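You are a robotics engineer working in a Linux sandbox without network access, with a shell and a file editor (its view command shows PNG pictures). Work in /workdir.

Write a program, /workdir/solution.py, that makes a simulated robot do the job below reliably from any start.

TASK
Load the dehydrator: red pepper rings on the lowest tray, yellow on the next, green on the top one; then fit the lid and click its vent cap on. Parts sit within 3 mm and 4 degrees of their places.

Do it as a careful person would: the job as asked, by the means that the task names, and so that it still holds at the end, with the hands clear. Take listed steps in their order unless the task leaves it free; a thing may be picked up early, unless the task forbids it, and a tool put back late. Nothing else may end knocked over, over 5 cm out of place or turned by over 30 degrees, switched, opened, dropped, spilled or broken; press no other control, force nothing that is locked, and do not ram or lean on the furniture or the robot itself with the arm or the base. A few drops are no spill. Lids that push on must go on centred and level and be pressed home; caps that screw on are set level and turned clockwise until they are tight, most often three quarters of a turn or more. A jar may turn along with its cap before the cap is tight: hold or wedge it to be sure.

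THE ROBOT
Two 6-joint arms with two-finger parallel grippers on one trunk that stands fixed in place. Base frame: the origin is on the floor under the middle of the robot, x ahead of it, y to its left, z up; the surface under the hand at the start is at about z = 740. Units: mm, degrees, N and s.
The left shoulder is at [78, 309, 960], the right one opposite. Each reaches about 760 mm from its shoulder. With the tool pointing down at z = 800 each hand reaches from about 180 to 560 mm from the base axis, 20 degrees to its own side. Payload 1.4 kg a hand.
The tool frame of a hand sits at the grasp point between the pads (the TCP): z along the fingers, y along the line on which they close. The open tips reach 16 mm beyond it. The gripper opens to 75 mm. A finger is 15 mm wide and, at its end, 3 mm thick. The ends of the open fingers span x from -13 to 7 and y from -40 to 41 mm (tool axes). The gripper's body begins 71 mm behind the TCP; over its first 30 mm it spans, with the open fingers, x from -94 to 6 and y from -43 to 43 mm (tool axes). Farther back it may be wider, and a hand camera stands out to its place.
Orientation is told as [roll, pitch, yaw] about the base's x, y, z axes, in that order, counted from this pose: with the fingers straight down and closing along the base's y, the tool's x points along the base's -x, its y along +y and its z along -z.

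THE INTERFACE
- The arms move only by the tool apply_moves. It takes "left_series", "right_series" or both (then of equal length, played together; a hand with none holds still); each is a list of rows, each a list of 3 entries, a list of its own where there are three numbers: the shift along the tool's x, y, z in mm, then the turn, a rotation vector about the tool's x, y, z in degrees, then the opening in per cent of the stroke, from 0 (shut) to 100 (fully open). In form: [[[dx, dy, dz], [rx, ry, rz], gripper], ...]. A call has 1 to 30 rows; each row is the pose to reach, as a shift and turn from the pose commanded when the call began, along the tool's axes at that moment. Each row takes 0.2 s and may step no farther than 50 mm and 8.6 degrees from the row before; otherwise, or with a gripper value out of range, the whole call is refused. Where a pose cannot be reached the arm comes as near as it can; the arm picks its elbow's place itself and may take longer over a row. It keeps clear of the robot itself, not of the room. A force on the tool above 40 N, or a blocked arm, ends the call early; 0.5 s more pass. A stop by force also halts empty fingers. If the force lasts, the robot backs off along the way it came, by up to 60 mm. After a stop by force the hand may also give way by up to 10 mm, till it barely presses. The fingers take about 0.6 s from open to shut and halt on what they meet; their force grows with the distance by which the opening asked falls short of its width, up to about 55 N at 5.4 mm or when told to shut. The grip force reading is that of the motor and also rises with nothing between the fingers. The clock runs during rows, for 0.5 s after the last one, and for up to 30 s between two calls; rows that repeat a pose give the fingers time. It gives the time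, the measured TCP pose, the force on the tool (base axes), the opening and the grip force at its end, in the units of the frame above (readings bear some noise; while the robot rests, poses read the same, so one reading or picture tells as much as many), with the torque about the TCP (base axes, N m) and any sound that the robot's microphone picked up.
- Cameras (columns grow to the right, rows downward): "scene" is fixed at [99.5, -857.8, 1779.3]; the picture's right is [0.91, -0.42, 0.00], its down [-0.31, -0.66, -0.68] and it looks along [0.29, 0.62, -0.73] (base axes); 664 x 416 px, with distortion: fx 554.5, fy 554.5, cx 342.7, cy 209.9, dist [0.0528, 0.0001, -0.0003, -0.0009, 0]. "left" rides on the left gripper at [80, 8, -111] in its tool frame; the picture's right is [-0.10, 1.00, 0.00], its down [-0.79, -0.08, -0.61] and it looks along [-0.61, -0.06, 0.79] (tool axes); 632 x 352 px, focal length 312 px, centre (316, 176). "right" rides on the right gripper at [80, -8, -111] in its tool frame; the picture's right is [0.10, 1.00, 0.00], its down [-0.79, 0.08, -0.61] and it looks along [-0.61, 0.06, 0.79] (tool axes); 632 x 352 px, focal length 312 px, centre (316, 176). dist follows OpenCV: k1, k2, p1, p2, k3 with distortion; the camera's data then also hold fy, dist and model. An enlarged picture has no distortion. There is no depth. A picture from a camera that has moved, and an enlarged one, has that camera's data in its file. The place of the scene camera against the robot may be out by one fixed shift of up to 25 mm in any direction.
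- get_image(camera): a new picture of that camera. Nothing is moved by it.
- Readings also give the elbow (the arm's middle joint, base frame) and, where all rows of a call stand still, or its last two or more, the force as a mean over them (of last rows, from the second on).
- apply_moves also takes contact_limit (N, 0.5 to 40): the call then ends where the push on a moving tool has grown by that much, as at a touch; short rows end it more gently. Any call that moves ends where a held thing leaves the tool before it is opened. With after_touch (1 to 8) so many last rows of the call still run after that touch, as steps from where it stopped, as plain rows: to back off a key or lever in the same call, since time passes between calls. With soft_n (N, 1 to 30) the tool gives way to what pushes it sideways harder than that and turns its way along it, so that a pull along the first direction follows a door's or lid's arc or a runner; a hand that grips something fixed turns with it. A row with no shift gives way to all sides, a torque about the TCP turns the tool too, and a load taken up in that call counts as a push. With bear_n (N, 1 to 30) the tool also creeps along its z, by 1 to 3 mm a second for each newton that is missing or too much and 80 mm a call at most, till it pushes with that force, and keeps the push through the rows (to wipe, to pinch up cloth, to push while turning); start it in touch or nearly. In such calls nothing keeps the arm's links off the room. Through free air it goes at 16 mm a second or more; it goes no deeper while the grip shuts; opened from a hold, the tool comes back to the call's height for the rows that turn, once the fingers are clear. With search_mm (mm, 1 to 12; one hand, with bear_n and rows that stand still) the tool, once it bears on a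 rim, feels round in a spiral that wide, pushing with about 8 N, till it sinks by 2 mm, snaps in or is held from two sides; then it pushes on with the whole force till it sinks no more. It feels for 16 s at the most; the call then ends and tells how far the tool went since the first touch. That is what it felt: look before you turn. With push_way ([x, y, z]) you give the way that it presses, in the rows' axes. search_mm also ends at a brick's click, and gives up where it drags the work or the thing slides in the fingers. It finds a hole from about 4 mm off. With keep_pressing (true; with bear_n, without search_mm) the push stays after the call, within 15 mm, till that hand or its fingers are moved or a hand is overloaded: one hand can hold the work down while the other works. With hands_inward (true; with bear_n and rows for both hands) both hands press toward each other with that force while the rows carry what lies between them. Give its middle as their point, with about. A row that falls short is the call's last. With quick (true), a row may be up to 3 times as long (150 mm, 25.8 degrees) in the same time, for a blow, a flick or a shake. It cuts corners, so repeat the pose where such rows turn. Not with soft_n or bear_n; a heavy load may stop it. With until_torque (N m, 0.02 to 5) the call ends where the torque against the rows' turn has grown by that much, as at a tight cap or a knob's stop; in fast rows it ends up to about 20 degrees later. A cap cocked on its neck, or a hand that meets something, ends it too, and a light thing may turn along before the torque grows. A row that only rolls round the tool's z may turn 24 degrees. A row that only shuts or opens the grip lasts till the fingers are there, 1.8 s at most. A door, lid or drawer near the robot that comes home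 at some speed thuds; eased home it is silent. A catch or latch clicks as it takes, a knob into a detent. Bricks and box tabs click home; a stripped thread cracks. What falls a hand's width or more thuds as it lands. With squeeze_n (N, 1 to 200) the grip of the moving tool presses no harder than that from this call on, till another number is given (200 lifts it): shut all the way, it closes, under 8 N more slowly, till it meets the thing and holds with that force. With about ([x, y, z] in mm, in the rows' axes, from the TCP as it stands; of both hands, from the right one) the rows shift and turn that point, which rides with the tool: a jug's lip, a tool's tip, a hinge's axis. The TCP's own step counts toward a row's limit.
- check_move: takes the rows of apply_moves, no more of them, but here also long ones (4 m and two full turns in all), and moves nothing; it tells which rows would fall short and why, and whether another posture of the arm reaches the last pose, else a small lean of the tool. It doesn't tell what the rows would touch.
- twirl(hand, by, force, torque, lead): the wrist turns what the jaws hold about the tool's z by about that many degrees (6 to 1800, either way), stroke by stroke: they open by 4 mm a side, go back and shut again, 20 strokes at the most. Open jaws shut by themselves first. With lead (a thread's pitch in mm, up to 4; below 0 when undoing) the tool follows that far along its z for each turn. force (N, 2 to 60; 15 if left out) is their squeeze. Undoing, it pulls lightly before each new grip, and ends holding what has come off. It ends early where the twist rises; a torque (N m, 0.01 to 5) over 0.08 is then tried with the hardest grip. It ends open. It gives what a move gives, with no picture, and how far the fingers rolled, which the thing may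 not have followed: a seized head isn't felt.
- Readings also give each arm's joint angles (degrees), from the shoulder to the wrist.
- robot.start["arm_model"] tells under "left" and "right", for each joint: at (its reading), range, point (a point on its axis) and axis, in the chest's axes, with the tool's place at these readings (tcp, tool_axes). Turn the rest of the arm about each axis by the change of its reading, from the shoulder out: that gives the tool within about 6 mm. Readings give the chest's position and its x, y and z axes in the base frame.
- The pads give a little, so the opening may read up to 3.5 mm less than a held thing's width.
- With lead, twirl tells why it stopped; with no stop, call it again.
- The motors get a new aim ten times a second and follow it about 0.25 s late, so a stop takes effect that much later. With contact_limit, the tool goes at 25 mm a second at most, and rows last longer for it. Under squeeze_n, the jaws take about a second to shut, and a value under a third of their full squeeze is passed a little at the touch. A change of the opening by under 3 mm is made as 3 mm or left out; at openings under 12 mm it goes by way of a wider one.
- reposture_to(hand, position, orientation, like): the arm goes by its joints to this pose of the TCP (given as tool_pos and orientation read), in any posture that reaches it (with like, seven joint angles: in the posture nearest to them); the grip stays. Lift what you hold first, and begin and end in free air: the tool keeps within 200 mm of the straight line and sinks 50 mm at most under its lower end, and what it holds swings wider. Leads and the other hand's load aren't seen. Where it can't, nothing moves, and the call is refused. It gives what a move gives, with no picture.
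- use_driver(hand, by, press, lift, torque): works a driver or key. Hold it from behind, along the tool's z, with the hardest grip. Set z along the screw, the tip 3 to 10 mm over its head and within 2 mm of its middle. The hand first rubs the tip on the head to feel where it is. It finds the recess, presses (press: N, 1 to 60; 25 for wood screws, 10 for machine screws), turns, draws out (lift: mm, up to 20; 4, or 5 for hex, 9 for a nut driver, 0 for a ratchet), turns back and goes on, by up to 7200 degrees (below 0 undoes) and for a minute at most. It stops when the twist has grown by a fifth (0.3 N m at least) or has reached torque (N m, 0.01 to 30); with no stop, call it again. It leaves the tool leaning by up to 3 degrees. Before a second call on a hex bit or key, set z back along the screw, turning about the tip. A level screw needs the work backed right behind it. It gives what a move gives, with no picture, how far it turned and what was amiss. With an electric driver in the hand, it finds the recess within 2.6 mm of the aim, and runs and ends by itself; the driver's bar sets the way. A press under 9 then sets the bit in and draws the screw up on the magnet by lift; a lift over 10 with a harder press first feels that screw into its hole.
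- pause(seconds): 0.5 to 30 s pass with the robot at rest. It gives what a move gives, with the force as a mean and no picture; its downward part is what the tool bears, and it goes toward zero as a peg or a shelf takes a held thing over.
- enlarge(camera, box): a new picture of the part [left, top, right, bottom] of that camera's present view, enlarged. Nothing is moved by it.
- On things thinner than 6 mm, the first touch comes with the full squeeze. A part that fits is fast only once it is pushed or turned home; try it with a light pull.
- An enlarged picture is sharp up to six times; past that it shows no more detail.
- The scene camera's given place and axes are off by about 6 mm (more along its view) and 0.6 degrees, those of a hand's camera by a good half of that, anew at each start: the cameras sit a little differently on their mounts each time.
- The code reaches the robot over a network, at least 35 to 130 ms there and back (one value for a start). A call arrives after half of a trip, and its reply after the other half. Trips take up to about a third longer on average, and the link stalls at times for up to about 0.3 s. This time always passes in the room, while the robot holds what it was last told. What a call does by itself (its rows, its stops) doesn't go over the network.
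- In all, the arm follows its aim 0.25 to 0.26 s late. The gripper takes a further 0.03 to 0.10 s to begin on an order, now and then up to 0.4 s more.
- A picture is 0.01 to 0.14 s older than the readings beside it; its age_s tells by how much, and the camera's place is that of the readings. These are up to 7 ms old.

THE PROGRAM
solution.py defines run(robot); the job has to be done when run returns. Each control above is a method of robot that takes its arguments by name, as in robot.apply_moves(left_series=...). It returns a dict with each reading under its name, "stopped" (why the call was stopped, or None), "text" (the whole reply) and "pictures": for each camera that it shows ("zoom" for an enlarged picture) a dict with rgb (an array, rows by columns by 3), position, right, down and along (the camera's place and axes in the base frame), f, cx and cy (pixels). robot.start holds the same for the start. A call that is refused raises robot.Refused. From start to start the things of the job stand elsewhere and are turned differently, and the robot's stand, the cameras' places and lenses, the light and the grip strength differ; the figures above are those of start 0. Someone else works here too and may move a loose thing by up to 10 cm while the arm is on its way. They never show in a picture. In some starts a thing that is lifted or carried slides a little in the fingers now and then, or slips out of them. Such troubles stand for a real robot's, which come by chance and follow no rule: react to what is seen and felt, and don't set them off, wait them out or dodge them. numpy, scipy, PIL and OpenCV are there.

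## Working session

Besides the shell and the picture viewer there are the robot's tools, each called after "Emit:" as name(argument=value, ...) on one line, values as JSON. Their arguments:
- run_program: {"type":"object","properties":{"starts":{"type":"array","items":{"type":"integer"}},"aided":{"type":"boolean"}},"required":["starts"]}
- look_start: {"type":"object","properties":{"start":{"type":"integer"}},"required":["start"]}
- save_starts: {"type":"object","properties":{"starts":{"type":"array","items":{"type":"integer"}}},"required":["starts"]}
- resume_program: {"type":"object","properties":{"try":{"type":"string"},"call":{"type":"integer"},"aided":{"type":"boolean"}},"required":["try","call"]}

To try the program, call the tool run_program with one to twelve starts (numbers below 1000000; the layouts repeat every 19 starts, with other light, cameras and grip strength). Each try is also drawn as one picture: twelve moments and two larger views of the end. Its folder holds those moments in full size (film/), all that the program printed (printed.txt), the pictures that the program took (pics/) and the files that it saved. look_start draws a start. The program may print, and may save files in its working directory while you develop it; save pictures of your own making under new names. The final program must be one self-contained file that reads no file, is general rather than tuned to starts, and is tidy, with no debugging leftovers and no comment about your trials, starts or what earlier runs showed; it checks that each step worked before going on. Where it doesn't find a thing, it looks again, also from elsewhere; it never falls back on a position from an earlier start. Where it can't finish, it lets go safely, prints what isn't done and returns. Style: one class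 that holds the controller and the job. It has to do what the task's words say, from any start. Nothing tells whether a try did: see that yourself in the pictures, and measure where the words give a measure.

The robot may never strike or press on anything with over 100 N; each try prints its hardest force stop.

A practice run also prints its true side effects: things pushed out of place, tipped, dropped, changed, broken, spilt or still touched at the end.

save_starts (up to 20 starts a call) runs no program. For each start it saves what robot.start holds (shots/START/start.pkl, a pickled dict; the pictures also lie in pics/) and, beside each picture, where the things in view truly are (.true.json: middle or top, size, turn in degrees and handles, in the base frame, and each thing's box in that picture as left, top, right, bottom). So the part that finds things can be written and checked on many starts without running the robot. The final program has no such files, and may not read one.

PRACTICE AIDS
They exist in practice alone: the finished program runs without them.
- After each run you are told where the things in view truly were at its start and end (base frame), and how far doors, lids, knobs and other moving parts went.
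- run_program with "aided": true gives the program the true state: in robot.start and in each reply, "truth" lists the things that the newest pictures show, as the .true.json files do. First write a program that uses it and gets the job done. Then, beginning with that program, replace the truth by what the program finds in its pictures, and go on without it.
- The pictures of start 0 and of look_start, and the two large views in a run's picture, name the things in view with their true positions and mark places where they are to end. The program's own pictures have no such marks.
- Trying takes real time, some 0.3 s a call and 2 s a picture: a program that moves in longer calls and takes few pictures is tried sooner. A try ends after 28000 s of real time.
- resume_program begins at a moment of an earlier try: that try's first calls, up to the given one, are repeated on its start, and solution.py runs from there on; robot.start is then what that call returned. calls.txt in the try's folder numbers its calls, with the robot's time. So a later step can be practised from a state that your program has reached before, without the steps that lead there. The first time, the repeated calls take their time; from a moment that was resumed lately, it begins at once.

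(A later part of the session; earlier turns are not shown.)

```bash
cd /workdir; ls; wc -l src/*; cat mk.sh; cat src/a_head.py src/b_0init.py src/b_kin.py
```

```text
__pycache__
dev
mk.sh
pics
runs
shots
solution.py
src
start0
  102 src/a_head.py
   15 src/b_0init.py
   70 src/b_kin.py
  258 src/c_see.py
  132 src/c_see2.py
  125 src/d_move.py
  109 src/e_0plan.py
   42 src/e_cal.py
   29 src/e_cal2.py
  102 src/f_track.py
  128 src/g_grip.py
  162 src/h_stack.py
  209 src/i_hand.py
  151 src/j_job.py
    3 src/z_run.py
 1637 total
#!/bin/bash
# usage: mk.sh [experiment [checkpoint file]]
cd /workdir; cat src/[a-y]_*.py > solution.py
if [ -n "$1" ]; then cat dev/dbg.py >> solution.py
  if [ -n "$2" ]; then python3 -c "
import sys,base64,pickle
b=open('$2','rb').read();print('import base64;STATE=base64.b64decode(%r)'%base64.b64encode(b));print('call',pickle.loads(b)['ncall'],file=sys.stderr)" >> solution.py; fi
  cat dev/$1.py >> solution.py
else cat src/z_*.py >> solution.py; fi
python3 -m py_compile solution.py && echo built
"""Loads a food dehydrator: three trays of pepper rings, the lid and its vent cap.

Lengths are in mm and angles in radians. A pose is a position and a rotation matrix in the robot's
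base frame; the position of a thing is the middle of its top. "True" poses and joint angles are the
readings corrected by the calibration that the program makes from its own pictures.
"""
import itertools
from functools import partial
from types import SimpleNamespace as Record

import cv2
import numpy as np
from scipy.optimize import least_squares
from scipy.spatial.transform import Rotation

DEG = np.pi / 180
UP = np.array([0.0, 0.0, 1.0])
DOWN = np.diag([-1.0, 1.0, -1.0])

# The arms. Joints: turn, shoulder, elbow bend, wrist pitch, wrist side tilt, roll.
SHOULDER_OUT, SHOULDER_Z, UPPER_ARM, FOREARM, WRIST_LINK = 20.0, 960.0, 264.0, 252.24, 74.0
WRIST_TO_TCP = np.array([44.0, 0.0, 166.3])
JOINT_LOW = np.array([-140, -85, 8, -250, -85, -116]) * DEG
JOINT_HIGH = np.array([140, 115, 158, -80, 85, 116]) * DEG
LEAST_BEND = 17 * DEG
BACKLASH, CREEP = np.array([0.11, 0.04, 0.02, 0.03, 0.04, 0.1]) * DEG, 0.9 * DEG
FRICTION_BAND = np.array([[-0.4, -1.3, -1.0, -0.75, -0.65, -0.8], [0.4, 1.75, 1.1, 0.85, 0.65, 0.85]]) * DEG
JERK = np.array([0.07, 0.15, 0.2, 0.13, 0.08, 0.09]) * DEG
PLATFORM_X, PLATFORM_Z, SHOULDER_RADIUS = 166.0, 869.0, 55.0
STROKE = 75.0
FINGERTIP = np.array([6.0, STROKE / 2, 16.0])
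# What calibration finds: joint offsets, the camera's shift and turn and three sags.
ERROR_SPREAD = np.r_[[2.5 * DEG] * 6, [4.0] * 3, [0.35 * DEG] * 3, [0.8 * DEG] * 3]

# The things.
TABLE_Z, BOARD_Z, CARD_HALF_WIDTH = 740.0, 750.0, 225.0
COLOURS = ('red', 'yellow', 'green')
COUNT = dict(base=1, tray=3, red=4, yellow=4, green=4, lid=1, cap=1)
NAMES = dict(tray='tray', lid='lid', cap='vent cap', **{colour: colour + ' pepper ring' for colour in COLOURS})
HEIGHT = dict(base=62.0, tray=34.0, red=16.0, yellow=16.0, green=16.0, lid=38.5, cap=18.0)
RADIUS = dict(base=106.0, tray=100.0, red=28.0, yellow=28.0, green=28.0, lid=100.0, cap=22.0)
SYMMETRY = dict(base=90 * DEG, tray=10 * DEG, red=90 * DEG, yellow=90 * DEG, green=90 * DEG, lid=10 * DEG, cap=45 * DEG)
LOOSE = ('tray', *COLOURS, 'lid', 'cap')
# How each kind is held: the opening to take it with, how deep the fingertips reach below its top,
# the squeeze in N and the most that the fingers may lean when it is put in its place.
RING_GRIP = Record(opening=72.0, depth=12.5, squeeze=6, most_tilt=35 * DEG, step=15 * DEG)
GRIPS = dict(red=RING_GRIP, yellow=RING_GRIP, green=RING_GRIP,
             tray=Record(opening=56.0, depth=26.0, squeeze=30, most_tilt=30 * DEG, step=10 * DEG),
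             lid=Record(opening=56.0, depth=16.0, squeeze=30, most_tilt=25 * DEG, step=10 * DEG),
             cap=Record(opening=62.0, depth=14.0, squeeze=25, most_tilt=15 * DEG, step=15 * DEG))
WIDTH = dict(tray=34.0, red=53.0, yellow=53.0, green=53.0, lid=34.0, cap=43.0)
TILTS = np.arange(-30, 56, 5) * DEG
HOVER, NUDGE_DEPTH = 40.0, 14.0
LEAST_VOTES = dict(tray=0.3, lid=0.18)
LEAST_MATCH = dict(base=0.6, tray=0.6, red=0.45, yellow=0.45, green=0.45, lid=0.55, cap=0.6)
GRID_DEPTH, HUB_DEPTH, PLATE_DEPTH, RING_PLACE = 30.1, 7.7, 27.6, 55.0
# How high the top of a part stands over the top of the one that it is fitted to, and how deep it goes in.
RISE, ENGAGE = dict(tray=27.0, lid=31.0, cap=6.0), dict(tray=7.5, lid=8.0, cap=12.0)
# How deep under the top of the stack a thing that has come to lie on it has its foot.
FOOT_DEPTH = dict(tray=4.0, lid=4.5, cap=21.0, **dict.fromkeys(COLOURS, GRID_DEPTH))
# Where the fingertips drag a thing: so far from its middle, so deep under its top, and pressed so much deeper.
DRAGS = dict(tray=(68, 14, 0), lid=(70, PLATE_DEPTH, 6), **dict.fromkeys(COLOURS, (0, 14, 4)))
# The costs up to which a grip is easy, and up to which taking a thing and placing it is handy.
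EASY, HANDY = 6.5, 11.0
PRESS_FORCES = (16, 22, 28)
MOST_SHIFT, MOST_TURN, MOST_DRIFT, PLAY = 3.0, 4 * DEG, 1.3, 1.6
# The label on the base's front: depths under the rim on it and on the wall beside it, and half its width.
LABEL_DEPTHS, LABEL_HALF_ANGLE = ((-22, -32, -42), (-13, -52)), 30 * DEG

# A pepper ring's outer and inner edges as (radius at the four notches, bulge of the lobes, height).
RING_EDGES = ((24.3, 3.3, 0), (19.55, 2.9, 0), (23.2, 3.3, -16), (19.35, 2.9, -16))

# Circular edges as (radius, height, brighter side, bluer side), where +1 is the outer side and 0 either.
RIM = [(100.1, 0, -1, 0), (96.85, 0, 1, 0)]
CIRCLES = dict(
    base=RIM + [(12 + 9 * k + 4 * j, -8.8, 2 * j - 1, 0) for k in range(9) for j in (0, 1)],
    tray=RIM + [(17.1, -HUB_DEPTH, -1, 0), (12.85, -HUB_DEPTH, 1, 0)]
    + [(27 + 10.5 * k + 1.13 * j, -GRID_DEPTH, -j, 0) for k in range(6) for j in (-1, 1)],
    lid=[(17.8, 0, 0, 0), (12.85, 0, 0, 0), (16.9, -24.7, 0, 0), (100.2, -PLATE_DEPTH, 0, -1), (100.2, -32.5, 0, -1)],
    cap=[(21.5, -2.3, 0, 0), (21.4, -18.1, 0, 0)])
# The edges of one of the eight dark slots on the cap, as points and normals in plan view.
SLOT = [(x, 1.07 * y, 0, y) for x in (7.5, 10, 12.5, 14.5) for y in (-1, 1)] + [(6, 0, -1, 0), (16.1, 0, 1, 0)]

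# The room that things take, as hollow cylinders (inner radius, outer radius, top).
SOLIDS = dict(tray=[(92, 100, 0), (0, 21, -HUB_DEPTH), (0, 100, -GRID_DEPTH)], lid=[(0, 17.8, 0), (0, 100, -PLATE_DEPTH)])

# Views for calibration as (distance, turn, tilt, side tilt), and patches of the table to search.
CALIBRATION_VIEWS = dict(
    left=[(350, 0, 0, 0), (330, 50, 10, 0), (340, 25, 25, 0), (260, 0, -10, 0), (340, -25, 25, 0), (330, -50, 10, 0),
          (260, 0, 5, 20), (260, 0, 5, -20), (300, 0, 30, 0)],
    right=[(400, 0, 10, 0), (420, 25, 15, 0), (480, 0, 30, 0), (420, -25, 15, 0), (350, 0, 20, 0), (450, 0, 20, 15),
           (450, 0, 20, -15), (400, 0, 40, 0)])
PATCHES = np.array([(x, y, BOARD_Z) for y in (620, 300, 0, -280) for x in (300, 480, 660)])


class Trouble(Exception):
    """A step that cannot be done."""


class DehydratorJob:
    """The controller of both arms, and the job."""

    def __init__(self, robot):
        self.robot = robot
        self.left, self.right = self.arms = [
            Record(name=name, axis=np.array([60.0, y, 0.0]), q=None, command=None, grip=STROKE, held=None, sights=[],
                   slack=np.zeros(6), band=FRICTION_BAND.copy(), errors=0 * ERROR_SPREAD, tips=None, shift=np.zeros(3), white=np.ones(3, 'f4'))
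            for name, y in (('left', 300.0), ('right', -300.0))]
        self.snapped = False
        self.read(robot.start)
        for arm in self.arms:
            arm.camera = self.camera_of(arm, robot.start['pictures'][arm.name])
        self.outlines = {kind: self.outline(kind) for kind in COUNT}
        self.things, self.stack = [], []
        self.base = self.board = self.table = self.card_foot = self.gauge = None
        self.drift = np.zeros(3)

    # ---------------------------------------------------------------- geometry

    @staticmethod
    def turn(axis, angle):
        """Rotation matrices about a coordinate axis (0, 1 or 2), for any array of angles."""
        angle = np.asarray(angle, float)
        i, j = (axis + 1) % 3, (axis + 2) % 3
        rot = np.zeros(angle.shape + (3, 3))
        rot[..., axis, axis] = 1
        rot[..., i, i] = rot[..., j, j] = np.cos(angle)
        rot[..., j, i] = np.sin(angle)
        rot[..., i, j] = -np.sin(angle)
        return rot

    @staticmethod
    def matrix(vector):
        return Rotation.from_rotvec(vector).as_matrix()

    @staticmethod
    def vector(rot):
        return Rotation.from_matrix(rot).as_rotvec()

    @staticmethod
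    def wrap(angle, period=2 * np.pi):
        return (angle + period / 2) % period - period / 2

    @staticmethod
    def gap(a, b):
        """Distance in plan view."""
        return np.linalg.norm(np.asarray(a)[..., :2] - np.asarray(b)[..., :2], axis=-1)

    @staticmethod
    def heading(vector):
        return np.arctan2(vector[..., 1], vector[..., 0])

    @staticmethod
    def lean(rot):
        return np.arccos(np.clip(rot[2, 2], -1, 1))

    def level(self, rot):
        """The rotation that is left when the lean is taken out."""
        return self.turn(2, np.arctan2(rot[1, 0] - rot[0, 1], rot[0, 0] + rot[1, 1]))

    def tool_axes(self, heading, tilt):
        """The fingers point down, leaning by tilt toward heading, and close across it."""
        return self.turn(2, heading) @ self.turn(1, -np.asarray(tilt)) @ DOWN

    def forward(self, arm, q):
        """Tool poses for joint angles."""
        fore, pitch = q[..., 1] + q[..., 2], q[..., 1:4].sum(-1)
        out = SHOULDER_OUT + UPPER_ARM * np.sin(q[..., 1]) + FOREARM * np.sin(fore) - WRIST_LINK * np.sin(pitch)
        z = SHOULDER_Z + UPPER_ARM * np.cos(q[..., 1]) + FOREARM * np.cos(fore) - WRIST_LINK * np.cos(pitch)
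        wrist = arm.axis + np.stack([out * np.cos(q[..., 0]), out * np.sin(q[..., 0]), z], -1)
        rot = self.turn(2, q[..., 0]) @ self.turn(1, pitch) @ self.turn(0, q[..., 4]) @ self.turn(2, q[..., 5]) @ DOWN
        return wrist + rot @ WRIST_TO_TCP, rot

    def inverse(self, arm, pos, rot, least_bend=0.0):
        """Joint angles for tool poses; a pose out of reach gets the least bend of the elbow."""
        wrist = pos - rot @ WRIST_TO_TCP - arm.axis
        turn = self.heading(wrist)
        m = self.turn(2, -turn) @ rot @ DOWN
        pitch = np.arctan2(m[..., 0, 2], m[..., 2, 2])
        out = np.hypot(wrist[..., 0], wrist[..., 1]) + WRIST_LINK * np.sin(pitch) - SHOULDER_OUT
        up = wrist[..., 2] + WRIST_LINK * np.cos(pitch) - SHOULDER_Z
        bend = np.arccos(np.clip((out ** 2 + up ** 2 - UPPER_ARM ** 2 - FOREARM ** 2) / (2 * UPPER_ARM * FOREARM),
                                 -1, np.cos(least_bend)))
        shoulder = np.arctan2(out, up) - np.arctan2(FOREARM * np.sin(bend), UPPER_ARM + FOREARM * np.cos(bend))
        side, roll = -np.arcsin(np.clip(m[..., 1, 2], -1, 1)), np.arctan2(m[..., 1, 0], m[..., 1, 1])
        return np.stack([turn, shoulder, bend, pitch - shoulder - bend, side, roll], -1)
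```

```bash
cd /workdir; cat src/d_move.py src/e_0plan.py
```

```text
    # ---------------------------------------------------------------- moving the soft arms

    def read(self, reply):
        for arm in self.arms:
            if arm.name + '_tool_pos' in reply:
                rot = Rotation.from_euler('xyz', reply[arm.name + '_orientation'], degrees=True).as_matrix() @ DOWN
                arm.q = self.inverse(arm, reply[arm.name + '_tool_pos'] + arm.shift, rot)
                arm.opening = reply[arm.name + '_opening']
        self.snapped |= 'heard: snap' in reply.get('text', '')

    @staticmethod
    def stretch(q):
        """How far the arm reaches out, as a share of its usual reach."""
        return (SHOULDER_OUT + UPPER_ARM * np.sin(q[1]) + FOREARM * np.sin(q[1] + q[2])) / 400

    def bias(self, errors, q):
        """By how much the joints truly stand off their readings."""
        return errors[:6] + (0, errors[12] * (self.stretch(q) - 1), 0, errors[13] * np.sin(q[1:4].sum()), errors[14] * np.sin(q[4]), 0)

    def angles(self, arm):
        return arm.q + self.bias(arm.errors, arm.q) - BACKLASH * arm.slack

    def pose(self, arm):
        return self.forward(arm, self.angles(arm))

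    @staticmethod
    def reachable(arm, q):
        """Whether true joint angles leave the commands room to lead them."""
        reading, room = q - arm.errors[:6], np.array([2, 3, 7, 3, 2, 3]) * DEG
        return ((reading > JOINT_LOW + room) & (reading < JOINT_HIGH - room)).all(-1)

    def relax(self, arm):
        """Makes the present place the commanded one, which is unknown after a call that ended early."""
        pos, rot = self.forward(arm, arm.q)
        arm.command = arm.q
        orientation = Rotation.from_matrix(rot @ DOWN).as_euler('xyz', degrees=True)
        self.read(self.robot.reposture_to(hand=arm.name, position=(pos - arm.shift).tolist(), orientation=orientation.tolist()))

    def send(self, arm, commands, **options):
        """Plays commanded joint angles as rows; tells whether all of them ran."""
        commands = np.clip(commands, JOINT_LOW, JOINT_HIGH)
        while len(commands):
            (pos, rot), (to_pos, to_rot) = self.forward(arm, arm.command), self.forward(arm, commands[:30])
            turns = self.vector(rot.T @ to_rot) / DEG
            count = np.cumprod(np.linalg.norm(turns, axis=1) < 90).sum()
            rows = [[shift.tolist(), turn.tolist(), 100 * arm.grip / STROKE]
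                    for shift, turn in zip((to_pos - pos) @ rot, turns[:count])]
            reply = self.robot.apply_moves(**{arm.name + '_series': rows}, **options)
            self.read(reply)
            arm.command, commands = commands[count - 1], commands[count:]
            if reply['stopped'] or 'as far as the arm can' in reply['text']:
                self.relax(arm)
                return False
        return True

    def rows_between(self, arm, start, end, pace=1.0):
        pos, rot = self.forward(arm, np.linspace(start, end, 9))
        longest = np.linalg.norm(np.diff(pos, axis=0), axis=1).max()
        widest = np.linalg.norm(self.vector(np.swapaxes(rot[:-1], 1, 2) @ rot[1:]), axis=1).max()
        count = int(np.ceil(8 * max(longest / 45, widest / (7 * DEG), 1e-3) / pace))
        return list(np.linspace(start, end, count + 1)[1:])

    def load(self, q):
        """Factors on the friction bands: the shoulder's grows as the arm reaches out."""
        return np.array([1, self.stretch(q), 1, 1, 1, 1])

    def follow(self, arm, path, pace=1.0, learning=0.4):
        """Moves through true joint angles and tells whether the arm got through.

        Each command leads its joint by what friction holds it back. The last bit is crept, so that the
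        joints' play ends on a known side, and then the commands return to the middle of the friction band."""
        reading, command, slack, commands = arm.q, arm.command, arm.slack, []
        for goal in path:
            goal = goal - self.bias(arm.errors, goal - arm.errors[:6])
            change = goal - (reading - BACKLASH * slack)
            way = np.sign(change) * (abs(change) > 0.04 * DEG)
            trail = np.select([way > 0, way < 0], arm.band, arm.band.mean(0))
            start, start_slack, slack = reading, slack, np.where(way != 0, way, slack)
            reading = np.where(way != 0, goal + BACKLASH * way, reading)
            taut, end = start - 0.8 * trail * self.load(start), reading - trail * self.load(reading)
            short = end - np.clip(end - taut, -CREEP, CREEP)
            commands += self.rows_between(arm, command, taut) + self.rows_between(arm, taut, short, pace)
            command = short
        parked = reading - arm.band.mean(0) * self.load(reading)
        done = self.send(arm, commands + [*np.linspace(short, end, 4), end, end] + self.rows_between(arm, end, parked))
        arm.slack = np.clip(start_slack + (arm.q - start) / BACKLASH, -1, 1)
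        if done and reading[2] > 22 * DEG:
            change = learning * np.clip(arm.q - reading, -0.7 * DEG, 0.7 * DEG) / self.load(reading) * [way > 0, way < 0]
            arm.band = np.clip(arm.band + change, FRICTION_BAND - 0.8 * DEG, FRICTION_BAND + 0.8 * DEG)
        return done

    def settle(self, arm, pos, rot, weights, about=0 * UP, tries=5):
        """Corrects the tool's pose, by those joints that promise most, till its miss is under 1.

        The miss is the shift of the tool's point `about` and the turn, times the six weights.
        Returns the number of moves that this took."""
        for moves_made in range(tries):
            q = self.angles(arm)
            at, axes = self.forward(arm, q + np.vstack([np.zeros(6), 1e-4 * np.eye(6)]))
            misses = np.c_[pos - at + (rot - axes) @ about, self.vector(rot @ np.swapaxes(axes, 1, 2))] * weights
            miss, moves = misses[0], (misses[0] - misses[1:]).T / 1e-4
            least, best = miss @ miss, None
            if least < 1:
                return moves_made
            for chosen in itertools.product((0, 1), repeat=6):
                part = moves * chosen
                step = np.linalg.solve(part.T @ part + 100 * np.eye(6), part.T @ miss)
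                expected = ((miss - part @ step) ** 2).sum() + ((part * JERK) ** 2).sum()
                if expected < least and abs(step).max() > 0.04 * DEG:
                    least, best = expected, step
            if best is None or not self.follow(arm, [q + best], pace=0.3, learning=0.7):
                return moves_made
        return tries

    def move_to(self, arm, pos, rot, **options):
        return self.follow(arm, [self.inverse(arm, pos, rot, LEAST_BEND - 5 * DEG)], pace=0.35, **options)

    def rise(self, arm, height=HOVER):
        pos, rot = self.pose(arm)
        return self.move_to(arm, pos + height * UP, rot)

    def set_grip(self, arm, opening, **options):
        arm.grip = float(np.clip(opening, 0, STROKE))
        self.send(arm, [arm.command] * 3, **options)

    # ---------------------------------------------------------------- keeping clear

    @staticmethod
    def hand_balls(arm, opening):
        """Balls (x, y, z, radius) in the tool's frame that cover the hand, with room for its errors."""
        balls = [(88, arm.axis[1] / 38, -124, 21), (60, 0, -120, 21), (30, 0, -110, 22), (-44, 0, -130, 40), (-60, 0, -175, 48), (-44, 0, -235, 45)]
        balls += itertools.product(np.linspace(-98, 0, 6), np.linspace(-40, 40, 5), [-78], [17])
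        for z in (16, 11, 5, -2, -10, -20, -32, -44, -56):
            back, thick = (np.interp(-z, (-16, 10, 35, 68), sizes) for sizes in ((-6, -22, -48, -94), (3, 6, 15, 25)))
            widths = np.outer((-1, 1), (opening / 2, opening / 2 + thick)).ravel()
            balls += itertools.product(np.linspace(back, 6, 2 + int((6 - back) / 12)), widths, [z], [(16 - z) / 14])
        return np.array(balls, float)

    @staticmethod
    def held_balls(held):
        angle = np.linspace(0, 2 * np.pi, 36, endpoint=False)
        edge = np.c_[np.cos(angle), np.sin(angle), 0 * angle] * RADIUS[held.kind] - HEIGHT[held.kind] * UP
        return np.c_[held.pos + edge @ held.rot.T, 0 * angle]

    def clearance(self, pos, rot, balls, skip=()):
        """For each tool pose, the least distance of the balls from the table, the robot's body and the things."""
        points = pos[:, None] + balls[:, :3] @ np.swapaxes(rot, 1, 2)
        least = np.minimum(points[..., 2] - TABLE_Z, np.maximum(points[..., 0] - PLATFORM_X, points[..., 2] - PLATFORM_Z) - 10)
        least = np.minimum(least, self.gap(abs(points), self.left.axis) - SHOULDER_RADIUS)
        low, high = points.min((0, 1)) - 80, points.max((0, 1)) + 80
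        for thing in self.things:
            if any(thing is other for other in skip) or self.gap(np.clip(thing.pos, low, high), thing.pos) > RADIUS[thing.kind]:
                continue
            local = (points - thing.pos) @ thing.rot
            radius = np.hypot(local[..., 0], local[..., 1])
            for inner, outer, top in SOLIDS.get(thing.kind, [(0, RADIUS[thing.kind], 0)]):
                aside, above = np.maximum(inner - radius, radius - outer), local[..., 2] - top
                least = np.minimum(least, np.where((aside > 0) & (above > 0), np.hypot(aside, above), np.maximum(aside, above)))
        if self.board is not None:
            edges = self.board - np.roll(self.board, 1, axis=0)
            outward = edges[:, ::-1] * (1, -1) / np.linalg.norm(edges, axis=1, keepdims=True)
            aside = (points[..., :2] @ outward.T - (self.board * outward).sum(1)).max(-1)
            least = np.minimum(least, np.where(balls[:, 3] > 10, np.maximum(aside, points[..., 2] - BOARD_Z), np.inf))
        if self.stack:
            least = np.minimum(least, self.card_distance(points))
        return (least - balls[:, 3]).min(1)

    def card_distance(self, points):
        """The instruction card leans back behind the base."""
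        before = 0.92 * (self.card_foot - points[..., 0]) + 0.39 * (points[..., 2] - TABLE_Z)
        return np.maximum(before, abs(points[..., 1] - self.base.pos[1]) - CARD_HALF_WIDTH)

    def hidden(self, arm, pos, rot, point):
        """For each tool pose, whether the stack stands between the hand's camera and a point beside it."""
        if not self.stack or self.gap(point, self.base.pos) < RADIUS['base']:
            return np.zeros(pos.shape[:-1], bool)
        line = np.linspace(point, pos + rot @ arm.camera.mount, 30)
        return ((self.gap(line, self.base.pos) < RADIUS['base'] + 8) & (line[..., 2] < self.stack[-1].pos[2] + 8)).any(0)

    def raised(self, arm, q, height):
        """The pose lifted to at least that height, and drawn in if the reach requires it."""
        pos, rot = self.forward(arm, q)
        return self.inverse(arm, np.r_[pos[:2], max(pos[2], height)], rot, LEAST_BEND)

    def travel(self, arm, goal):
        """Goes to true joint angles over everything on the way, no higher than it must."""
        start, balls = self.angles(arm), self.hand_balls(arm, max(arm.grip, arm.opening))
        if arm.held:
            balls = np.vstack([balls, self.held_balls(arm.held)])
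        pos, rot = self.forward(arm, np.array([start, goal]))
        wanted, best = min(22, self.clearance(pos, rot, balls).min() - 4), None
        for height in np.arange(pos[:, 2].min(), 1060, 15):
            lifted = [self.raised(arm, q, height) for q in (start, goal)]
            room = self.clearance(*self.forward(arm, np.linspace(*lifted, 40)), balls)
            score = min(room.min() - wanted, 0) + min(room[8:-8].min() - 22, 0) / 4
            if best is None or score > best[0] + 1:
                best = score, lifted
            if score == 0:
                break
        path = [q for q, end in zip(best[1], (start, goal)) if abs(q - end).max() > 0.3 * DEG]
        return self.follow(arm, path + [goal], pace=0.7 if arm.held else 1.0)

    def viewpoint(self, arm, target, distance, turn=0, tilt=0, side=0):
        """Safe joint angles for a picture of the target, as near as may be to the view asked for (in degrees)."""
        more, farther, around = np.array(list(itertools.product(
            np.arange(-32, 52, 4), (0, -40, 40, -80, 80, 140, 200), (0, -30, 30, -60, 60, -90, 90)))).T
        rot = self.tool_axes(self.heading(target - arm.axis) + (turn + around) * DEG, (tilt + more) * DEG) @ self.turn(0, side * DEG)
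        sight = arm.camera.axes @ (0, -0.233, 0.972)
        pos = target - np.einsum('nij,nj->ni', rot, arm.camera.mount + np.outer(distance + farther, sight))
        q = self.inverse(arm, pos, rot)
        cost = abs(more) + abs(farther) / 8 + 60 * (around != 0) + abs(around) / 3 + 200 * self.hidden(arm, pos, rot, target)
        good = self.reachable(arm, q) & (pos[:, 2] > 860) & (pos[:, 0] > 185) & (self.gap(pos, arm.axis) > 150)
        if good.any():
            good[good] = self.clearance(pos[good], rot[good], self.hand_balls(arm, STROKE)) > 35
        return q[np.argmin(np.where(good, cost, np.inf))] if good.any() else None

    def park(self, arm):
        side = np.sign(arm.axis[1])
        self.travel(arm, self.inverse(arm, arm.axis + (260, 150 * side, 960), self.tool_axes(0.5 * side, 0.0)))

    def use(self, arm):
        """Gets the other arm out of the way if it isn't."""
        other = self.right if arm is self.left else self.left
        if abs(self.pose(other)[0][1]) < 400:
            self.park(other)

    def look_at(self, arm, target, distance, *angles):
        q = self.viewpoint(arm, target, distance, *angles)
        if q is None:
            return None
        self.use(arm)
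        self.travel(arm, q)
        return self.look(arm)
```

```bash
cd /workdir; cat src/g_grip.py src/h_stack.py
```

```text
    # ---------------------------------------------------------------- choosing grips

    def grips(self, kind):
        """Tool poses in a thing's own frame, by heading and tilt."""
        heading, tilt = np.meshgrid(np.arange(0, 2 * np.pi - 0.01, GRIPS[kind].step), TILTS, indexing='ij')
        back = -9 * np.sin(tilt)
        height = -GRIPS[kind].depth + 16 * np.cos(tilt) + 6 * abs(np.sin(tilt))
        return np.stack([back * np.cos(heading), back * np.sin(heading), height], -1), self.tool_axes(heading, tilt)

    def pose_costs(self, arm, pos, rot, opening, skip, least_room=1.5):
        """How awkward tool poses are, for the arm and among the things; infinite where they are impossible."""
        q = self.inverse(arm, pos, rot)
        cost = (0.015 * abs(q[..., 5]) + 0.03 * abs(q[..., 4]) + 0.1 * np.maximum(40 * DEG - q[..., 2], 0)) / DEG
        cost += (np.arccos(np.clip(-rot[..., 2, 2], -1, 1)) / (25 * DEG)) ** 2
        good = self.reachable(arm, q) & (q[..., 2] > LEAST_BEND) & self.reachable(arm, self.inverse(arm, pos + 15 * UP, rot))
        if good.any():
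            room = self.clearance(pos[good] + 4 * UP, rot[good], self.hand_balls(arm, opening), skip)
            cost[good] += np.where(room > least_room, 0.6 * np.maximum(7 - room, 0), np.inf)
        return np.where(good, cost, np.inf)

    def grip_costs(self, arm, thing, at=None):
        """The cost of each grip for taking the thing, or for setting it down at a pose."""
        (pos, rot), pose, small = self.grips(thing.kind), at or thing, RADIUS[thing.kind] < 50
        pos, rot = pose.pos + pos @ pose.rot.T, pose.rot @ rot
        cost = self.pose_costs(arm, pos, rot, WIDTH[thing.kind] + 10 if at else GRIPS[thing.kind].opening, [thing] if at or small else [])
        if thing.kind in COLOURS:
            cost += np.resize([0, 1.2, 1.6, 1.2, 1.6, 1.2], len(cost))[:, None]
        return np.where(small & self.hidden(arm, pos + 15 * UP, rot, pose.pos), np.inf, cost)

    def best_grip(self, arm, thing, target=None):
        """The cheapest grip that also lets the hand set the thing down at the target, as (cost, pos, rot)."""
        cost = self.grip_costs(arm, thing)
        if target:
            alike = round(SYMMETRY[thing.kind] / GRIPS[thing.kind].step)
            placing = self.grip_costs(arm, thing, target) + np.where(abs(TILTS) > GRIPS[thing.kind].most_tilt + DEG, np.inf, 0)
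            cost += np.resize(placing.reshape(-1, alike, len(TILTS)).min(0), cost.shape)
        best = np.unravel_index(cost.argmin(), cost.shape)
        pos, rot = self.grips(thing.kind)
        return Record(cost=cost[best], pos=pos[best], rot=rot[best])

    def handiest(self, arm, target):
        """The target, turned as the held thing's shape allows and the arm likes best; None if it is out of reach."""
        turned = target.rot @ self.turn(2, np.arange(0, 2 * np.pi - 0.01, SYMMETRY[target.kind]))
        rot = turned @ arm.held.rot.T
        cost = self.pose_costs(arm, target.pos - rot @ arm.held.pos, rot, arm.opening + 4, [], -2.0)
        return Record(kind=target.kind, pos=target.pos, rot=turned[cost.argmin()]) if cost.min() < np.inf else None

    def free_spots(self, kind, near, ignore=None):
        """Flat and clear places on the table that the left arm reaches well, the best first."""
        radius, spots = RADIUS[kind], []
        others = [other for other in self.things if other is not ignore]
        for spot in np.array(list(itertools.product(range(260, 540, 15), range(-210, 720, 15))), float):
            room = min(self.gap(spot, other.pos) - RADIUS[other.kind] - radius - 50 * (other is self.base) for other in others)
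            inside, reach = self.inside_board(spot), self.gap(spot, self.left.axis)
            flat = not -radius - 28 < inside < 22 + radius / 5 and self.inside_table(spot) > 40 + radius / 3
            if room > 12 and flat and 300 < reach < 560 and spot[0] > PLATFORM_X + 45 + radius:
                cost = abs(reach - 430) / 60 + self.gap(spot, near) / 200 + max(40 - room, 0) / 10 + max(330 - spot[0], 0) / 30
                spots.append((cost, np.r_[spot, self.floor(spot) + HEIGHT[kind]]))
        return [Record(kind=kind, pos=spot, rot=self.turn(2, self.heading(spot - self.left.axis)))
                for _, spot in sorted(spots, key=lambda spot: spot[0])]

    def cost_there(self, arm, thing, there):
        """The cost of taking the thing if it lay at another pose."""
        things, self.things = self.things, [there if other is thing else other for other in self.things]
        cost, self.things = self.best_grip(arm, there).cost, things
        return cost

    def plan_relay(self, arm, thing):
        """A grip, and a spot on the table from which the left arm takes the thing with ease."""
        taking, (pos, rot), tried, plans = self.grip_costs(arm, thing), self.grips(thing.kind), [], []
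        for there in self.free_spots(thing.kind, thing.pos, thing) if taking.min() < np.inf else ():
            if self.gap(there.pos, arm.axis) > 620 or any(self.gap(there.pos, other) < 40 for other in tried):
                continue
            tried.append(there.pos)
            cost = taking + self.grip_costs(arm, thing, there).min(0)
            best = np.unravel_index(cost.argmin(), cost.shape)
            total = cost[best] + self.cost_there(self.left, thing, there)
            if total < np.inf:
                plans.append(Record(arm=arm, cost=total, pos=pos[best], rot=rot[best], target=there))
            if len(tried) > 25 or len(plans) > 3:
                break
        return min(plans, key=lambda plan: plan.cost, default=None)

    def slide(self, thing, way, length):
        """The points of a slide that bends round the base; None if the thing would meet another, the board's edge or the card."""
        along, radius = np.linspace(0, length, 1 + length // 20), RADIUS[thing.kind]
        points = thing.pos + np.outer(along, way)
        least = np.minimum(self.gap(thing.pos, self.base.pos) + along / 4, RADIUS['base'] + radius + 20)
        points += (points - self.base.pos) * (1, 1, 0) * np.maximum(least / self.gap(points, self.base.pos) - 1, 0)[:, None]
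        rooms = [self.gap(points, other.pos) - RADIUS[other.kind] for other in self.things if other is not thing and not other.placed]
        rooms += [self.card_foot - points[:, 0], np.array([self.inside_table(point) - 50 + radius for point in points])]
        if self.floor(thing.pos) == TABLE_Z:
            rooms.append(np.array([-self.inside_board(point) for point in points]))
        clear = all(room.min() > min(room[0] - 2, radius + 8) for room in rooms)
        return points if clear and self.gap(points[1:], points[:-1]).max() < 30 else None

    def strokes(self, thing):
        """Slides that make the thing easier to take, or at least bring it nearer, as (cost, points), the best first."""
        strokes = []
        for way, length in itertools.product(self.turn(2, np.arange(60, 301, 20) * DEG)[:, :, 0], (50, 80, 120, 160)):
            points = self.slide(thing, way, length)
            if points is not None:
                there = Record(kind=thing.kind, pos=points[-1], rot=thing.rot)
                gain = self.gap(thing.pos, self.left.axis) - self.gap(there.pos, self.left.axis)
                cost = min(*(self.cost_there(arm, thing, there) for arm in self.arms), 25 - gain / 10 if gain > 20 else np.inf)
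                strokes.append((cost + length / 40, points))
        return sorted(strokes, key=lambda stroke: stroke[0])

    def plan_drag(self, arm, thing):
        """A stroke of the shut fingers' tips that draws the thing to where a hand can take it."""
        out, depth, _ = DRAGS[thing.kind]
        toward, tilt, roll = np.array(list(itertools.product(range(-90, 91, 18), range(5, 56, 5), range(-110, 111, 22)))).T * DEG
        rot = self.tool_axes(self.heading(thing.pos - arm.axis) + toward, tilt) @ self.turn(2, toward - roll)
        tip = FINGERTIP[2] * rot[..., 2] - np.outer(FINGERTIP[0] * abs(rot[:, 2, 0]) - depth, UP)
        blind, best = self.hidden(arm, thing.pos - tip + 20 * UP, rot, thing.pos), Record(cost=np.inf)
        first = 0 if out else self.pose_costs(arm, thing.pos - tip, rot, 0.0, [thing], -4.0)
        for after, points in self.strokes(thing) if np.isfinite(first).any() else ():
            way = (points[-1] - points[0]) / self.gap(points[-1], points[0])
            cost = after + first / 2 + 4 * blind + 4 * np.maximum(-rot[..., 2] @ way, 0)
            for step in (-1, len(points) // 2, 0)[:2 + bool(out)]:
                hopeful = cost < best.cost
                at = points[step] + out * way - tip[hopeful]
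                cost[hopeful] += self.pose_costs(arm, at, rot[hopeful], 0.0, [thing] if step else [], -4.0) / 2
            if cost.min() < best.cost:
                index = cost.argmin()
                best = Record(arm=arm, cost=cost[index], start=out * way - tip[index], rot=rot[index], path=points - points[0], blind=blind[index])
        return best if best.cost < np.inf else None

    # ---------------------------------------------------------------- the dehydrator

    def refit(self, view, thing, reach=6, spread=(4, 4 * DEG), turns=(0.0,)):
        """Corrects the pose of a thing from the picture; tells whether it is there."""
        found = self.locate(view, thing, reach, spread, turns)
        if found.match < 0.85 * LEAST_MATCH[thing.kind] or found.shown < 0.1:
            return False
        if thing.kind in COLOURS and found.match < 0.65 and self.ring_colour(view, found) is None:
            return False
        thing.pos, thing.rot, thing.match = found.pos, found.rot, found.match
        if thing.kind == 'tray':
            self.turn_to_spokes(view, thing)
        return True

    def is_on_top(self, thing):
        top = self.stack[-1]
        return self.gap(thing.pos, top.pos) < 100 and thing.pos[2] - top.pos[2] > (15 if RADIUS[thing.kind] > 50 else -22) and thing is not top

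    def on_top(self):
        return list(filter(self.is_on_top, self.things))

    def has_room(self, found):
        """Whether a thing can be where it seems to be: not in a known one, nor, if it is a ring, in the tray's hub."""
        top = self.stack[-1]
        if found.kind in COLOURS and top.kind == 'tray' and found.pos[2] < top.pos[2] - 8:
            return self.gap(found.pos, top.pos) > 38 and all(self.gap(found.pos, thing.pos) > 45 for thing in self.on_top())
        return all(self.gap(found.pos, thing.pos) > 20 for thing in self.on_top() if RADIUS[thing.kind] == RADIUS[found.kind])

    def note_top(self, view, kinds):
        """Adds those things to the list that the picture shows on top of the stack."""
        for found in self.discover(view, self.stack[-1].pos - FOOT_DEPTH[kinds[0]] * UP, 90, kinds) if view else ():
            if self.is_on_top(found) and self.has_room(found):
                self.things.append(Record(**vars(found), placed=False, range=0.0))

    def shift_stack(self, shift):
        for thing in [thing for thing in self.things if thing.placed or self.is_on_top(thing)]:
            thing.pos = thing.pos + shift

    def refit_stack(self, view):
        """Moves the idea of the dehydrator to where this picture shows its top; returns that shift.

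        The lid's edge alone, with its tube hidden by the cap, tells neither its height nor its lean."""
        top = Record(**vars(self.stack[-1]))
        covers = self.on_top() + ([self.carried(view.arm)] if view.arm.held else [])
        spread = (0.1, 0.03 * DEG) if top.kind == 'lid' and covers else (4, 4 * DEG)
        if not self.refit(self.hiding(view, covers), top, 6, spread):
            return None
        shift = top.pos - self.stack[-1].pos
        self.shift_stack(shift)
        return shift

    def turn_base(self):
        """Finds the base's turn by its label: first with both hands, then with the left one facing it."""
        def sight(arm, front, aside):
            label = self.base.pos + self.turn(2, front) @ (RADIUS['base'] - 25, 0, -20)
            turn = np.clip(self.wrap(front + np.pi - self.heading(label - arm.axis)) / DEG, -60, 60)
            view, top = self.look_at(arm, label, 260, turn + aside, 30), Record(**vars(self.stack[-1]))
            if view:
                self.refit(view, top)
            return view and (view, self.base.pos + top.pos - self.stack[-1].pos)

        sights = [sight(arm, self.heading(arm.axis - self.base.pos), 0) for arm in self.arms[::-1]]
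        front = self.front_of_base(filter(None, sights))
        sights = [sight(self.left, front, aside) for aside in (-15, 15)]
        closer = self.front_of_base(filter(None, sights))
        self.base.rot = self.turn(2, closer if abs(self.wrap(closer - front)) < 6 * DEG else front)

    def overview(self, distance=250, turn=0):
        return self.look_at(self.left, self.stack[-1].pos - (12, 0, 10), distance, turn, -4)

    def find_stack(self):
        """Looks at the dehydrator from above, and follows it if it was moved; returns the picture."""
        for distance, turn in ((250, 0), (360, 0), (360, 30)):
            top, view = self.stack[-1], self.overview(distance, turn)
            if view and self.refit_stack(view) is not None:
                return view
            for middle in self.circle_votes(view, top.kind, top.pos, 130, 0.2) if view else ():
                moved = Record(kind=top.kind, pos=middle, rot=top.rot)
                if self.refit(view, moved) and abs(moved.pos[2] - top.pos[2]) < 8:
                    self.shift_stack(moved.pos - top.pos)
                    self.turn_base()
                    self.gauge = None
                    return self.find_stack()
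        raise Trouble('the dehydrator was not found again')

    def place_on_top(self, kind):
        return Record(kind=kind, pos=self.stack[-1].pos + RISE[kind] * UP, rot=self.base.rot)

    def check_part(self, kind):
        """Looks whether a tray, the lid or the cap has come to lie on the stack, and adds it if it sits in its place."""
        if sum(thing.kind == kind for thing in self.things) < COUNT[kind]:
            self.note_top(self.overview(320), [kind])
        place, part = self.place_on_top(kind), next(filter(self.is_on_top, self.loose(kind)), None)
        if part is None:
            self.find_stack()
            return False
        view = self.overview(290)
        if not (view and self.refit(self.look(self.left, part.pos, 40) if kind == 'cap' else view, part)):
            self.forget(part)
        elif self.is_seated(part, place) and (self.snapped or kind != 'cap'):
            self.shift_stack((part.pos - place.pos) * (1, 1, 0))
            part.pos, part.rot, part.placed = self.place_on_top(kind).pos, self.level(part.rot), True
            self.stack.append(part)
        return part.placed

    def is_seated(self, part, place):
        most_lean = 4 * DEG if part.kind == 'cap' else 1.2 * DEG
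        return self.gap(part.pos, place.pos) < 8 and abs(part.pos[2] - place.pos[2]) < 2.6 and self.lean(part.rot) < most_lean

    def measure_drift(self):
        """Finds how far the play of the parts has let the top of the stack wander off the base's axis.

        All these pictures are taken from one pose, reached the same way, so the arm's errors cancel."""
        arm, top = self.left, Record(**vars(self.stack[-1]))
        self.gauge = self.gauge or Record(q=self.viewpoint(arm, self.base.pos + (-12, 0, 100), 240, 0, -4), axis=None)
        self.use(arm)
        self.travel(arm, self.gauge.q + 2 * DEG)
        self.follow(arm, [self.gauge.q], pace=0.3)
        seen = self.refit(self.hiding(self.look(arm, top.pos, RADIUS[top.kind] + 12), self.on_top()), top)
        if seen and (self.gauge.axis is None or self.gap(top.pos, self.gauge.axis) > PLAY * len(self.stack)):
            self.gauge.axis = top.pos
        self.drift = (top.pos - self.gauge.axis) * (1, 1, 0) if seen else np.zeros(3)

    def ring_places(self, colour):
        middle = self.stack[-1].pos - self.drift / 2 + (HEIGHT[colour] - GRID_DEPTH) * UP
        spokes = (self.base.rot @ self.turn(2, np.arange(45, 360, 90) * DEG))[:, :, 0]
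        return [Record(kind=colour, pos=middle + RING_PLACE * spoke, rot=self.base.rot) for spoke in spokes]

    def offset(self, ring, place):
        """How far a ring is off its place, as a share of what the job allows."""
        turn = self.wrap(self.heading((place.rot.T @ ring.rot)[:, 0]), SYMMETRY[ring.kind])
        return max(self.gap(ring.pos, place.pos) / MOST_SHIFT, abs(turn) / MOST_TURN)

    def in_place(self, ring, place):
        """Measures a ring and the top tray from close by, and tells whether the ring lies well enough."""
        view = self.look_at(self.left, ring.pos, 190, 0, -12)
        shift = view and self.refit_stack(view)
        if shift is None:
            return False
        place.pos = place.pos + shift
        ring.pos, ring.rot = np.r_[ring.pos[:2], place.pos[2]], self.level(ring.rot)
        seen = self.refit(self.look(self.left, ring.pos, 34), ring, 3, (0.02, 0.02 * DEG), np.arange(-6, 7, 3) * DEG)
        return seen and self.offset(ring, place) < (0.8 if ring.placed else 0.6)

    def check_rings(self, colour):
        """Looks which rings lie on the top tray, and returns the places that still lack theirs."""
        def on_tray():
            return [thing for thing in self.on_top() if thing.kind in COLOURS]

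        view, turns = self.find_stack(), np.arange(-8, 9, 4) * DEG
        unseen = [ring for ring in on_tray() if not (self.refit(view, ring, 4, (0.2, 0.5 * DEG), turns) and ring.match > 0.5)]
        for ring in unseen:
            self.forget(ring)
        self.note_top(view, COLOURS)
        self.things += [ring for ring in unseen if ring.placed and self.has_room(ring)]
        rings = on_tray()
        for ring in rings:
            place = min(self.ring_places(colour), key=lambda place: self.gap(place.pos, ring.pos))
            if not ring.placed or self.offset(ring, place) > 1.2 or len(rings) == COUNT[colour]:
                ring.placed = ring.kind == colour and self.offset(ring, place) < 2.5 and self.in_place(ring, place)
        return [place for place in self.ring_places(colour) if not any(ring.placed and self.gap(ring.pos, place.pos) < 9 for ring in rings)]
```

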